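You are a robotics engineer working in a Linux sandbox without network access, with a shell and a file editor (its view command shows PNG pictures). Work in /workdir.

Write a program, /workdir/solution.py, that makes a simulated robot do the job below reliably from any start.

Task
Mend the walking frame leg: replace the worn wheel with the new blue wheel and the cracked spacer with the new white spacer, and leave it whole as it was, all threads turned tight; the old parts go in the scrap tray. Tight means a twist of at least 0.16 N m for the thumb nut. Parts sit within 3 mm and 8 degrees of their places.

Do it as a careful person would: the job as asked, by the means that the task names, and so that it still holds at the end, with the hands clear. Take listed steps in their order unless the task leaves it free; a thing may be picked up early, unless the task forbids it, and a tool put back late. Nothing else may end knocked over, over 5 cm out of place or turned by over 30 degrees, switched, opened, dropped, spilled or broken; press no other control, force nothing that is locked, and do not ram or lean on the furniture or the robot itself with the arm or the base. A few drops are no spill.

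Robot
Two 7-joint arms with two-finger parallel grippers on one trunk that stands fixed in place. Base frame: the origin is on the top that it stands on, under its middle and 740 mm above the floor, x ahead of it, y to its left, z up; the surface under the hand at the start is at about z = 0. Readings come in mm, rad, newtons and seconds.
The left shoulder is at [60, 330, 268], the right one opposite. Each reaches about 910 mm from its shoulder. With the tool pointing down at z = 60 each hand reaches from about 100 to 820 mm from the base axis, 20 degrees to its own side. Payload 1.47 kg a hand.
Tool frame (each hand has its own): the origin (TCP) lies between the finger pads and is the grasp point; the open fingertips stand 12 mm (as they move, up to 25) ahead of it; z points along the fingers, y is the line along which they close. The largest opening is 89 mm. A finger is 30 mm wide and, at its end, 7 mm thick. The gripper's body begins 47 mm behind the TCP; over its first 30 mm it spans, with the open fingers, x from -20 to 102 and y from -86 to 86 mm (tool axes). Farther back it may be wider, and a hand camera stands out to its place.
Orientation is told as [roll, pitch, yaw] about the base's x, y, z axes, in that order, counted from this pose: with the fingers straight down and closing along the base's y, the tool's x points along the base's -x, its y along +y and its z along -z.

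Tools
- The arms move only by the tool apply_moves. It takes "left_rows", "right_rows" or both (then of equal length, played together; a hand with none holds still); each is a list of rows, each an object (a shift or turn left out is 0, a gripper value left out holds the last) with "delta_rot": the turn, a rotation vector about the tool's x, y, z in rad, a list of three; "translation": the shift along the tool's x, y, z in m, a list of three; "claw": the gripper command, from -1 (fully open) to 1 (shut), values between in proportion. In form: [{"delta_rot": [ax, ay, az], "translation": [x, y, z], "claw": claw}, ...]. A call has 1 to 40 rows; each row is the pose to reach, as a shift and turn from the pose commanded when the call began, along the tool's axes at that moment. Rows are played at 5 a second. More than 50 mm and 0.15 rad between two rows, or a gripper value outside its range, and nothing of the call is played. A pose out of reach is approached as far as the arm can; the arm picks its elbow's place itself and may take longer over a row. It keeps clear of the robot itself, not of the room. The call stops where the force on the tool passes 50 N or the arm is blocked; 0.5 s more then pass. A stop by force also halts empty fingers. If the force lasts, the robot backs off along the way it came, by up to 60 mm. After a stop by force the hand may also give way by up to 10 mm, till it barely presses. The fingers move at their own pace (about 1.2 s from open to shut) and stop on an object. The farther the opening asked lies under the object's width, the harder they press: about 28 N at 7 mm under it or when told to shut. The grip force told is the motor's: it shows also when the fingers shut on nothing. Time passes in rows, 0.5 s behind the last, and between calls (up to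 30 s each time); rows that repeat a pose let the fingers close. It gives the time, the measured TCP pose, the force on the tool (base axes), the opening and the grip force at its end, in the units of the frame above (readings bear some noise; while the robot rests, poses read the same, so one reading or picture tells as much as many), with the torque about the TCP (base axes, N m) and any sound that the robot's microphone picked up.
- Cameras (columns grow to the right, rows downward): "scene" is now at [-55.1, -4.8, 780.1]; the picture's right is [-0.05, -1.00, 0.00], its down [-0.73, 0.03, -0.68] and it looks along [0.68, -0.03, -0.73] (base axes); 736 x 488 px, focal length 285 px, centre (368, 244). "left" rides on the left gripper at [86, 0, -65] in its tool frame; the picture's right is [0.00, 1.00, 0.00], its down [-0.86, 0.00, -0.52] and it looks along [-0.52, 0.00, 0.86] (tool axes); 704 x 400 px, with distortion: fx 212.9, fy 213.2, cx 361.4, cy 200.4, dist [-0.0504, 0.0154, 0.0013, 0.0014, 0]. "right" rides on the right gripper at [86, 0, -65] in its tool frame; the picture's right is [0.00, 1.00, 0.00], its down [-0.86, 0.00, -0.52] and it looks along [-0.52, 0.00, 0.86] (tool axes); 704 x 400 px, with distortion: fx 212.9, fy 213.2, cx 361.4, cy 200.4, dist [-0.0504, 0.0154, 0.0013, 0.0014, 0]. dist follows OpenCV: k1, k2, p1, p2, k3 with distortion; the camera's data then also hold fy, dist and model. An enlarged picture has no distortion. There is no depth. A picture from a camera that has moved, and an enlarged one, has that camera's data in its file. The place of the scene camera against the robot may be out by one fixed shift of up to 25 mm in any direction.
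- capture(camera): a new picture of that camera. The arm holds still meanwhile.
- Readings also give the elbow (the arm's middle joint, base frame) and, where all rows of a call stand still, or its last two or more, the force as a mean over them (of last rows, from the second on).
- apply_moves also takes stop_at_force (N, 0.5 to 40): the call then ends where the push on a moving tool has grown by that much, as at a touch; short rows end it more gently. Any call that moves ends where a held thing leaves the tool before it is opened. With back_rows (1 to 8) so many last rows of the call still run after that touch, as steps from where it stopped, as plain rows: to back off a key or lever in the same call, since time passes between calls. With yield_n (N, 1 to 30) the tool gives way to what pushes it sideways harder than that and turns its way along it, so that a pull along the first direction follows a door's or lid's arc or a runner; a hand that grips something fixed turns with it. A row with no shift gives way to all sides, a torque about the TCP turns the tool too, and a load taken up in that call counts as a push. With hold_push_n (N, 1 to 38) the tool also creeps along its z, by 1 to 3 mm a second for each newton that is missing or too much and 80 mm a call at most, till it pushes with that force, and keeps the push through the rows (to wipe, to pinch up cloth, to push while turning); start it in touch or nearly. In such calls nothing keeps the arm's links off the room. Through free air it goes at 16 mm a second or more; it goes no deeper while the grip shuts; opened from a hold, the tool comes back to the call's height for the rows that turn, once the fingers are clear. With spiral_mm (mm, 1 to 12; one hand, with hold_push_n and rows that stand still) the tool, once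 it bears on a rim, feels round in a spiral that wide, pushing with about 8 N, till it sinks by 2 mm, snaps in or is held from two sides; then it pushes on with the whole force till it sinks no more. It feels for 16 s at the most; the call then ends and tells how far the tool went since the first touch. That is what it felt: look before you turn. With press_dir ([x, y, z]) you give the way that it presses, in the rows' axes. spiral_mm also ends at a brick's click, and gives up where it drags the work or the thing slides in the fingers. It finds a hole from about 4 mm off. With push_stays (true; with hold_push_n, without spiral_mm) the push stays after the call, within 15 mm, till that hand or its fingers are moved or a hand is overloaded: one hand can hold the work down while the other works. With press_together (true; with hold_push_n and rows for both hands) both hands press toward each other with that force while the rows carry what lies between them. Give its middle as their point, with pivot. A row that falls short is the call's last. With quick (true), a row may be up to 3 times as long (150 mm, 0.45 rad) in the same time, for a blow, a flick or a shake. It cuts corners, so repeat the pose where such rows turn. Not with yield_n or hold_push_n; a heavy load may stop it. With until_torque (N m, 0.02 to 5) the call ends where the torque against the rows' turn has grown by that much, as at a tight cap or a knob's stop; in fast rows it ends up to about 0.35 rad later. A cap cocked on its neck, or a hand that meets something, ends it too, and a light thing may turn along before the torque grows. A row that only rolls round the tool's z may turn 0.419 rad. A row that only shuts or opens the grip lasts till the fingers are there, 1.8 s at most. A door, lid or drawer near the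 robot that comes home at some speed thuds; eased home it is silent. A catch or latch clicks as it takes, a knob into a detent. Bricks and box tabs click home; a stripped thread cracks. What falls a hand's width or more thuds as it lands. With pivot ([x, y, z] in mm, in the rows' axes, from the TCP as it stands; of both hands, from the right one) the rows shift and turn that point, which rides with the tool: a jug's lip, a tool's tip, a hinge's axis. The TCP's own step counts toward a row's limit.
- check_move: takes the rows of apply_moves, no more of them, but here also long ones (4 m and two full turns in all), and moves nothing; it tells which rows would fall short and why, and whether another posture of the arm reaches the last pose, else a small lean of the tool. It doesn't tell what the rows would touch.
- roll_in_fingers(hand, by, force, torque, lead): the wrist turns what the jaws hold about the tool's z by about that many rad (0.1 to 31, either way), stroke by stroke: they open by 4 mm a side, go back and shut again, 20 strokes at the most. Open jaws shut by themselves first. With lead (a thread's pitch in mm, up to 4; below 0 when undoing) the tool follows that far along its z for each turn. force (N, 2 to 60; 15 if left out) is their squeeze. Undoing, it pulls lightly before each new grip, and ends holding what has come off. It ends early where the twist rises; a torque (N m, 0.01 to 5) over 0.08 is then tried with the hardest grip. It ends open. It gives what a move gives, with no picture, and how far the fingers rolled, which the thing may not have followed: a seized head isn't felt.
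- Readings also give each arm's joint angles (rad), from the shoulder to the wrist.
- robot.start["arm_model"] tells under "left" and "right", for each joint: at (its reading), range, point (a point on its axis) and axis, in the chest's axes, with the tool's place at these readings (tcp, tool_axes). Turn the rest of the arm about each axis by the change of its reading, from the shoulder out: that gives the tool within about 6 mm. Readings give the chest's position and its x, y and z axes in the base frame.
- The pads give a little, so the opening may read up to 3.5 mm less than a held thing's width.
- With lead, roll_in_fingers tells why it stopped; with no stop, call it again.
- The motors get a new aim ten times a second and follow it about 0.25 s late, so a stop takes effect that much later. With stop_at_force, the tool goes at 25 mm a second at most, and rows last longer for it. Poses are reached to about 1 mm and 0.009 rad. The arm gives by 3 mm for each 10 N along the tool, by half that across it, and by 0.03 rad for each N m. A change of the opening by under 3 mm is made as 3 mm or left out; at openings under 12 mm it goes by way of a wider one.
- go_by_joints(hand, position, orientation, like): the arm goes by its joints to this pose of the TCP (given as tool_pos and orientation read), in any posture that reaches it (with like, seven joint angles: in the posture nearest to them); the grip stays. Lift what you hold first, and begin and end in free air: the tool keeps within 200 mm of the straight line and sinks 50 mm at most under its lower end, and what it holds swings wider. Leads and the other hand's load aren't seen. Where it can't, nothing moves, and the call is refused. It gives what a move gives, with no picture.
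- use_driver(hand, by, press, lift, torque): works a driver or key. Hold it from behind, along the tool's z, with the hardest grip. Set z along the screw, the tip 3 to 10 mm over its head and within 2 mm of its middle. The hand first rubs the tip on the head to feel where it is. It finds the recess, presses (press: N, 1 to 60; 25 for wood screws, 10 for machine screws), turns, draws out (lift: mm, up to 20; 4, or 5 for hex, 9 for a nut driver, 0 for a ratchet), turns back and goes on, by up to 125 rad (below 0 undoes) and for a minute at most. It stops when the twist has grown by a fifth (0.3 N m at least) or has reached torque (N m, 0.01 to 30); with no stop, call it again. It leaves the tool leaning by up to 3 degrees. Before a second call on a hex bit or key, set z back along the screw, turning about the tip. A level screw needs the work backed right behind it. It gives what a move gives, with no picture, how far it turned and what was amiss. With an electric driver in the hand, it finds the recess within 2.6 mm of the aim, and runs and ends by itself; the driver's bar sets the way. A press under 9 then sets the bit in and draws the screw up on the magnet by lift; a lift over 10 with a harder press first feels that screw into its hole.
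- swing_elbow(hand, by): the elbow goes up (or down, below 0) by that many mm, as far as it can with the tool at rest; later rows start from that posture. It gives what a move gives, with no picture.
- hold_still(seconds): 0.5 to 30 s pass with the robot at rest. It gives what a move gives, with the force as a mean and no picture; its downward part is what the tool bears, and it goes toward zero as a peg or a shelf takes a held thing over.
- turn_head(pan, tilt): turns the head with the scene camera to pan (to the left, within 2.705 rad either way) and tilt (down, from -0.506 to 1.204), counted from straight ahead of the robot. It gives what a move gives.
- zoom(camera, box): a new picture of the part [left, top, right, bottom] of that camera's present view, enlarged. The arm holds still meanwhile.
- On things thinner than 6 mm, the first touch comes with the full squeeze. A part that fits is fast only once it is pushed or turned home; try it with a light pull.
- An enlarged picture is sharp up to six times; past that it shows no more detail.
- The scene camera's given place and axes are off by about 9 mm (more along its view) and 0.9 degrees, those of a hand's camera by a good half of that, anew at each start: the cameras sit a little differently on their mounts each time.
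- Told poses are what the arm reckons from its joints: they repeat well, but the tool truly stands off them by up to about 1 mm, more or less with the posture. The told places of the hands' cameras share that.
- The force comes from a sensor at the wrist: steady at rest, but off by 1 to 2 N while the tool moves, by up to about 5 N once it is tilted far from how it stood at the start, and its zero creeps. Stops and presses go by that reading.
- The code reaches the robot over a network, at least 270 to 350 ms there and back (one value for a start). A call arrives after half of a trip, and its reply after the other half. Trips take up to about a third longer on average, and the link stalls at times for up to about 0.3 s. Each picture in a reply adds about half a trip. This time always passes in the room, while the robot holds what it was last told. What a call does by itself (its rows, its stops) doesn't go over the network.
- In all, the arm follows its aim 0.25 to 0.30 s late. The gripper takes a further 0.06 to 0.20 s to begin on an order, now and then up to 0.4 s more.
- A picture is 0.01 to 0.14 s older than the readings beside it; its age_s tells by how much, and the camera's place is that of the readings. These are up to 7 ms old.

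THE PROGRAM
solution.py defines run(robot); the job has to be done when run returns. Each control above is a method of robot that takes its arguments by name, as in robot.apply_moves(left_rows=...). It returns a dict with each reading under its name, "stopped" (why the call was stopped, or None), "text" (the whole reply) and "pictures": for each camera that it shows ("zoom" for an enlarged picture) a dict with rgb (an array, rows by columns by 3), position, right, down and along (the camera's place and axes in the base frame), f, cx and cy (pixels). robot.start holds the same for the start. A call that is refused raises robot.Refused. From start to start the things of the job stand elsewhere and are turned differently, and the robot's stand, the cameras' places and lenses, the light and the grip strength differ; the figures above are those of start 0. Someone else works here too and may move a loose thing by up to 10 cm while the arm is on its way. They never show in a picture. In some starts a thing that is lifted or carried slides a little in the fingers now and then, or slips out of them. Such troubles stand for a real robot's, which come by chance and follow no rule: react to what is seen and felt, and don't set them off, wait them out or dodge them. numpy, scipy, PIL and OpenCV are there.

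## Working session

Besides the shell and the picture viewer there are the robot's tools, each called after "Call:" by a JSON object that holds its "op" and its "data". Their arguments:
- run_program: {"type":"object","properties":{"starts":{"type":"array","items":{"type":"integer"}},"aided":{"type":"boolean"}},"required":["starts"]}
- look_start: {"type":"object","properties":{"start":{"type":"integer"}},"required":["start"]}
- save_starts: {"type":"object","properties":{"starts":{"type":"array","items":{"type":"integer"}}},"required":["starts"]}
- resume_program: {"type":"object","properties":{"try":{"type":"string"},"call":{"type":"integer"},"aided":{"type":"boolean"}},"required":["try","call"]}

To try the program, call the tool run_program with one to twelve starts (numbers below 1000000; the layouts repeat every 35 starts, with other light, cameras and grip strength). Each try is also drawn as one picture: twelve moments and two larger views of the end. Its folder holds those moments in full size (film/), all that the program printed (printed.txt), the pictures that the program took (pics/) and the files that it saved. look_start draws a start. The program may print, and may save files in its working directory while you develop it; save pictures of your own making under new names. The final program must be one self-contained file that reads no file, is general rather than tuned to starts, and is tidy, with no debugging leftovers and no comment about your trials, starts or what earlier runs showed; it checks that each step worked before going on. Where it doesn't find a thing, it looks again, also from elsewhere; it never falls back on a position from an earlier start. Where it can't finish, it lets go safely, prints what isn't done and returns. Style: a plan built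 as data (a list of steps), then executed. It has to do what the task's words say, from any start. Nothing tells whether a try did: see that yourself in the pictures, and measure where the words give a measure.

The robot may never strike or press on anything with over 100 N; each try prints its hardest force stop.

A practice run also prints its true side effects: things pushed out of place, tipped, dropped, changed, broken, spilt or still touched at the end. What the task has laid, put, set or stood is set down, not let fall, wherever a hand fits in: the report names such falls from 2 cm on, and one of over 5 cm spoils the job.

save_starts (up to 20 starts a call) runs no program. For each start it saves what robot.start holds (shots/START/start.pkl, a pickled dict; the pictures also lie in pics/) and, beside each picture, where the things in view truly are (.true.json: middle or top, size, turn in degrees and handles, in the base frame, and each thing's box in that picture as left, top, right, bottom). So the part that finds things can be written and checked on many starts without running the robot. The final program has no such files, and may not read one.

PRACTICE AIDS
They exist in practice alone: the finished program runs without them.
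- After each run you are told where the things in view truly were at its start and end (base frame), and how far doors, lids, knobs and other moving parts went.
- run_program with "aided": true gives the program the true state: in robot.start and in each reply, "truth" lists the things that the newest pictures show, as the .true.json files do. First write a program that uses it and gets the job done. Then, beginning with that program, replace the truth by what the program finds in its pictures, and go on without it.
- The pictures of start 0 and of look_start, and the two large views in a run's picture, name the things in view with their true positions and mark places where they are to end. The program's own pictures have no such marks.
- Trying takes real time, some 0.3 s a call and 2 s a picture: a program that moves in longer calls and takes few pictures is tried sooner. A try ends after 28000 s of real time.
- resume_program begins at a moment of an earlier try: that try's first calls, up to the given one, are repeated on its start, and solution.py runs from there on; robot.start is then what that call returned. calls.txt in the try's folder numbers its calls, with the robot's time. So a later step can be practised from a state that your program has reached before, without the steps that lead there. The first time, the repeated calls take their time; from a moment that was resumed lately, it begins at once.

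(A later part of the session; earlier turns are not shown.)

```bash
cd /workdir; for r in 004_start6 005_start6 029_start6 029_start15 030_start15 034_start6 034_start15; do echo "== $r"; head -c 500 runs/$r/printed.txt; echo; wc -l < runs/$r/calls.txt; done
```

```text
== 004_start6
dict_keys(['stopped', 'text', '1.41 times; it has an f, cx and cy of its own', 'truth', 'pictures'])
1.41 times; it has an f, cx and cy of its own
{'position': array([264.2, 177.2, 500.3]), 'right': array([-2.8e-03,  1.0e+00, -2.0e-04]), 'down': array([0.8574, 0.0025, 0.5146]), 'along': array([ 0.5146,  0.0013, -0.8574]), 'f': 301.1, 'cx': 529.3, 'cy': 251.0, 'age_s': 0.031} (397, 704, 3)
{'position': array([-60. ,   4.2, 773.6]), 'right': array([ 0.0414, -0.9991,  0.    ]), 'down': array([-0.77
5
== 005_start6

3
== 029_start6
real s 85

31
== 029_start15
real s 87

32
== 030_start15
  it found no way there; nothing moved
not done: tent
real s 16

7
== 034_start6
real s 107

31
== 034_start15
real s 110

32
```

```bash
cd /workdir; echo ------; cat dev/tent.py | head -80; cat dev/leaf.json | head -c 1500
```

```text
------


# ======== dev hook: lift the fallen leaflet by its ridge
def _glide(arm, position, axes, step=10, **opt):
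    turn = Rotation.from_matrix(arm.axes.T @ axes).as_rotvec(); shift = position - arm.position
    n = int(max(np.linalg.norm(shift) / step, np.linalg.norm(turn) / 0.1, 1)) + 1
    return arm.play([{**arm.shift_row(shift * (i + 1) / n), 'delta_rot': (turn * (i + 1) / n).tolist()} for i in range(n)], **opt)
def _leaf(job):
    r = job.robot.capture(camera='scene')
    t = {t['name']: t for t in r.get('truth', [])}.get('leaflet'); _say('LEAF', t and (t['centre'], t['yaw'], t['tilt'])); return t
def _tent(job):
    t = {t['name']: t for t in job.robot.start['truth']}['leaflet']
    for arm in job.arms.values():
        arm.rise(PARKING[2] + 20, step=ROW_STEP); arm.unfold(arm.parking)
    job.robot.turn_head(pan=0.0, tilt=0.95); _leaf(job)
    yaw, tilt = np.radians(t['yaw']), np.radians(t['tilt']); pitch = 0.232 if t['tilt'] > 95 else 0
    w = level(yaw) * np.sign(level(yaw)[0]) * np.cos(pitch) + UP * np.sin(pitch)
    side = -level(yaw - np.pi / 2); top = unit(UP - w * w[2])
    s = np.cos(tilt) / top[2]; c = np.sqrt(1 - s * s)
    h, u = side * c + top * s, top * c - side * s
    ridge = np.array(t['centre']) + 96.5 * u - 132.5 * h; d = -0.5 * u + 0.866 * h
    arm = job.arms['left' if d[1] < 0 else 'right']
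    z = unit(d - u); axes = np.stack([w, np.cross(z, w), z], axis=1); grip = ridge + 34 * z
    _say('ridge', ridge, 'z', z)
    arm.unfold(arm.high_over(grip)); arm.open_to(89)
    _glide(arm, grip - 110 * z, axes, 15, stop_at_force=4); job.robot.capture(camera=arm.side)
    _glide(arm, grip, axes, 5, stop_at_force=3); job.robot.capture(camera=arm.side); _say(arm.read('joint angles'))
    arm.do('hold_still', seconds=1)
    arm.open_to(0); arm.do('hold_still', seconds=1); _leaf(job); job.robot.capture(camera=arm.side)
    home = arm.position
    for up in (10, 40, 170):
        _glide(arm, home + UP * up, axes, 5); arm.do('hold_still', seconds=1); _say('moment', arm.read('moment')); _leaf(job)
    arm.do('hold_still', seconds=10); _leaf(job); job.robot.capture(camera=arm.side)
    _glide(arm, home, axes, 5, stop_at_force=6); arm.open_to(89); _glide(arm, grip - 110 * z, axes, 10); _leaf(job)
PLAN[:] = [('tent', _tent, ())]
TRIES = 1
[[[540, 90, 691, -76], [[310.0, 33.0, 133.0], 99.0, 0, 3]], [[540, -10, 687, -218], [[290.0, 2.0, 133.0], 91.0, 0, 4]], [[540, 90, 674, -257], [[281.0, 0.0, 133.0], 91.0, 0, 23]], [[540, -60, 621, -432], [[288.0, -157.0, 133.0], 90.0, 0, 33]], [[590, -10, 675, -337], [[355.0, -66.0, 133.0], 96.0, 0, 8]], [[590, -60, 723, -351], [[384.0, -55.0, 133.0], 98.0, 0, 7]], [[640, -110, 771, -432], [[414.0, -114.0, 133.0], 93.0, 0, 5]], [[540, -60, 657, -413], [[316.0, -7.0, 133.0], 92.0, 0, 17]], [[640, -110, 746, -452], [[403.0, -186.0, 133.0], 86.0, 0, 0]], [[590, -60, 718, -397], [[329.0, -20.0, 133.0], 90.0, 0, 26]], [[540, -10, 708, -286], [[414.0, 13.0, 123.0], 22.0, 99, 6]], [[590, 140, 705, -219], [[387.0, 32.0, 133.0], 86.0, 0, 27]], [[590, -60, 735, -281], [[365.0, -72.0, 133.0], 101.0, 0, 28]], [[640, -110, 741, -411], [[402.0, -137.0, 133.0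], 95.0, 0, 21]], [[540, -10, 632, -351], [[323.0, 16.0, 133.0], 91.0, 0, 2]], [[540, -10, 691, -234], [[279.0, -49.0, 133.0], 89.0, 0, 11]], [[590, 40, 754, -285], [[321.0, 40.0, 133.0], 90.0, 0, 25]], [[640, 190, 765, -146], [[412.0, 141.0, 133.0], 85.0, 0, 13]], [[540, -60, 621, -413], [[281.0, -139.0, 133.0], 90.0, 0, 14]], [[540, -110, 643, -472], [[496.0, -191.0, 101.0], -166.0, 88, 15]], [[590, -10, 693, -372], [[326.0, 8.0, 133.0], 91.0, 0, 19]], [[540, 90, 695, -179], [[358.0, 20.0, 133.0], 76.0, 0, 29]], [[540, 90, 648, -267], [[301.0, 1.0, 133.0], 94.0, 0, 30]], [[590, 40, 712, -314], [[377.0, 34.0, 133.0], 78.0, 0, 24]], [[6
```

View /workdir/runs/034_start15/film.png

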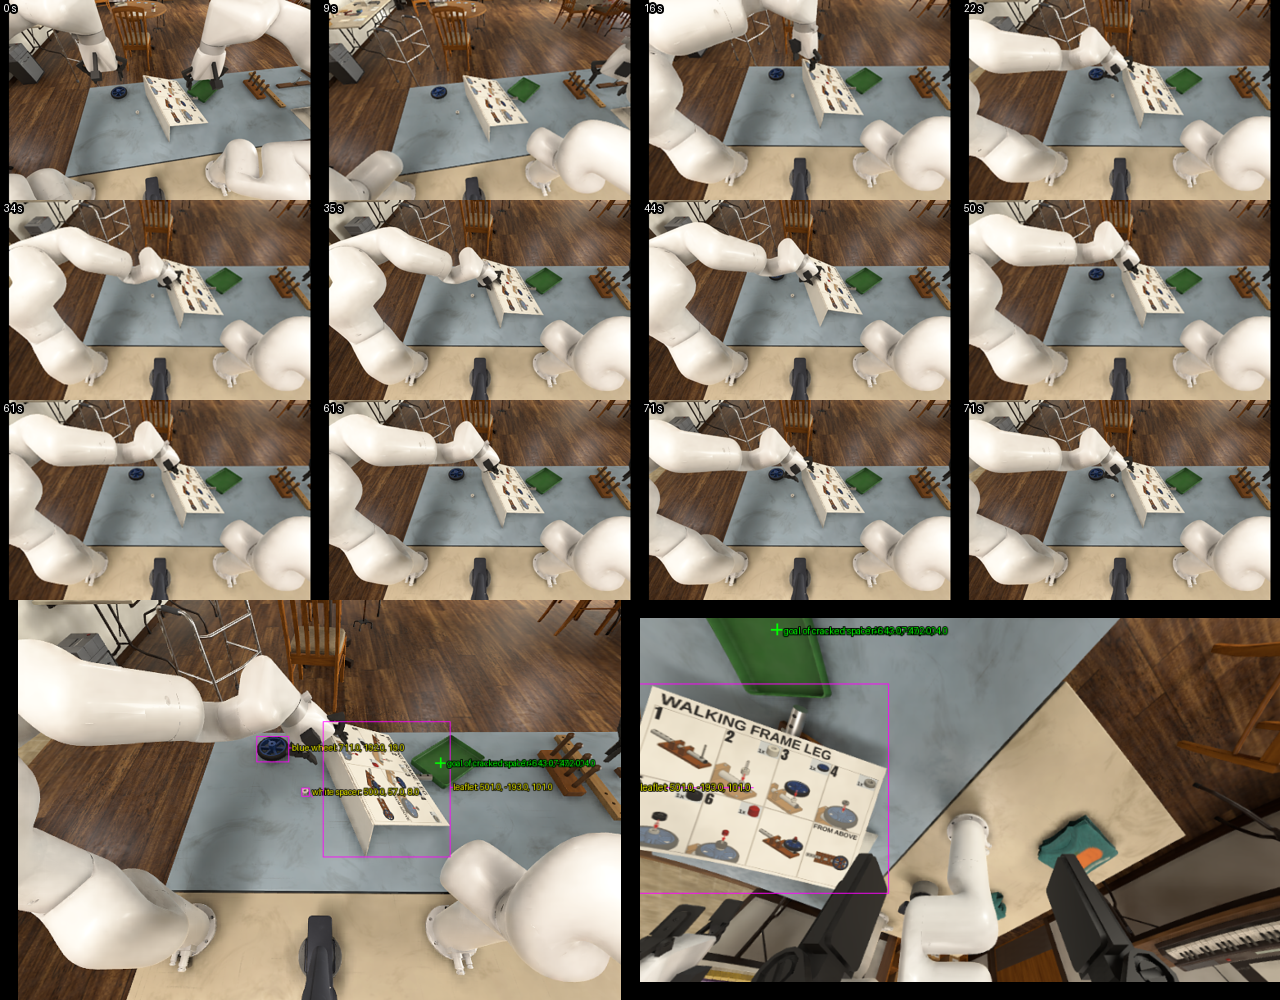

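View /workdir/runs/034_start6/film.png

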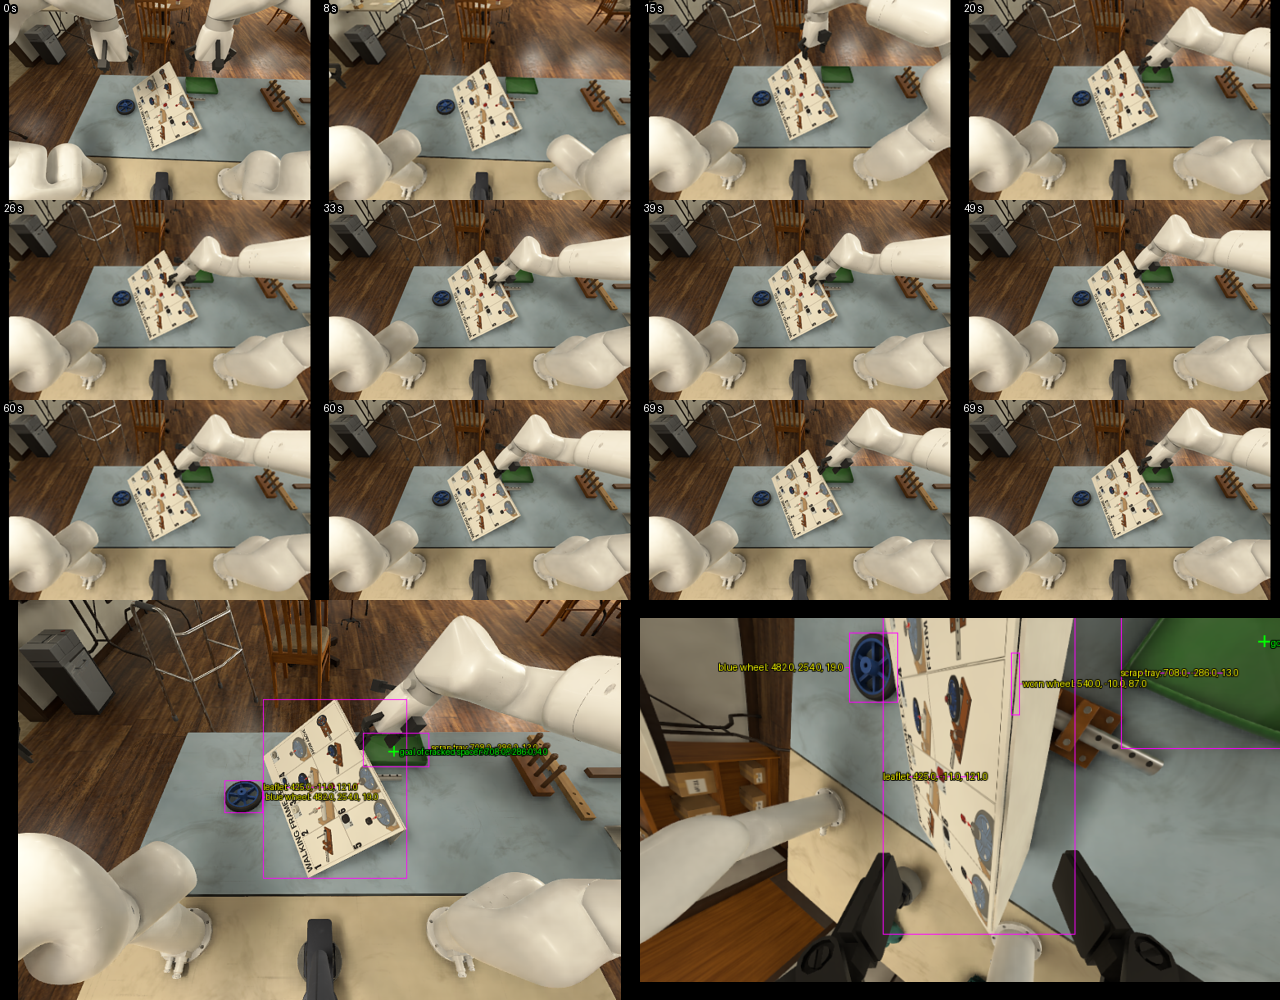

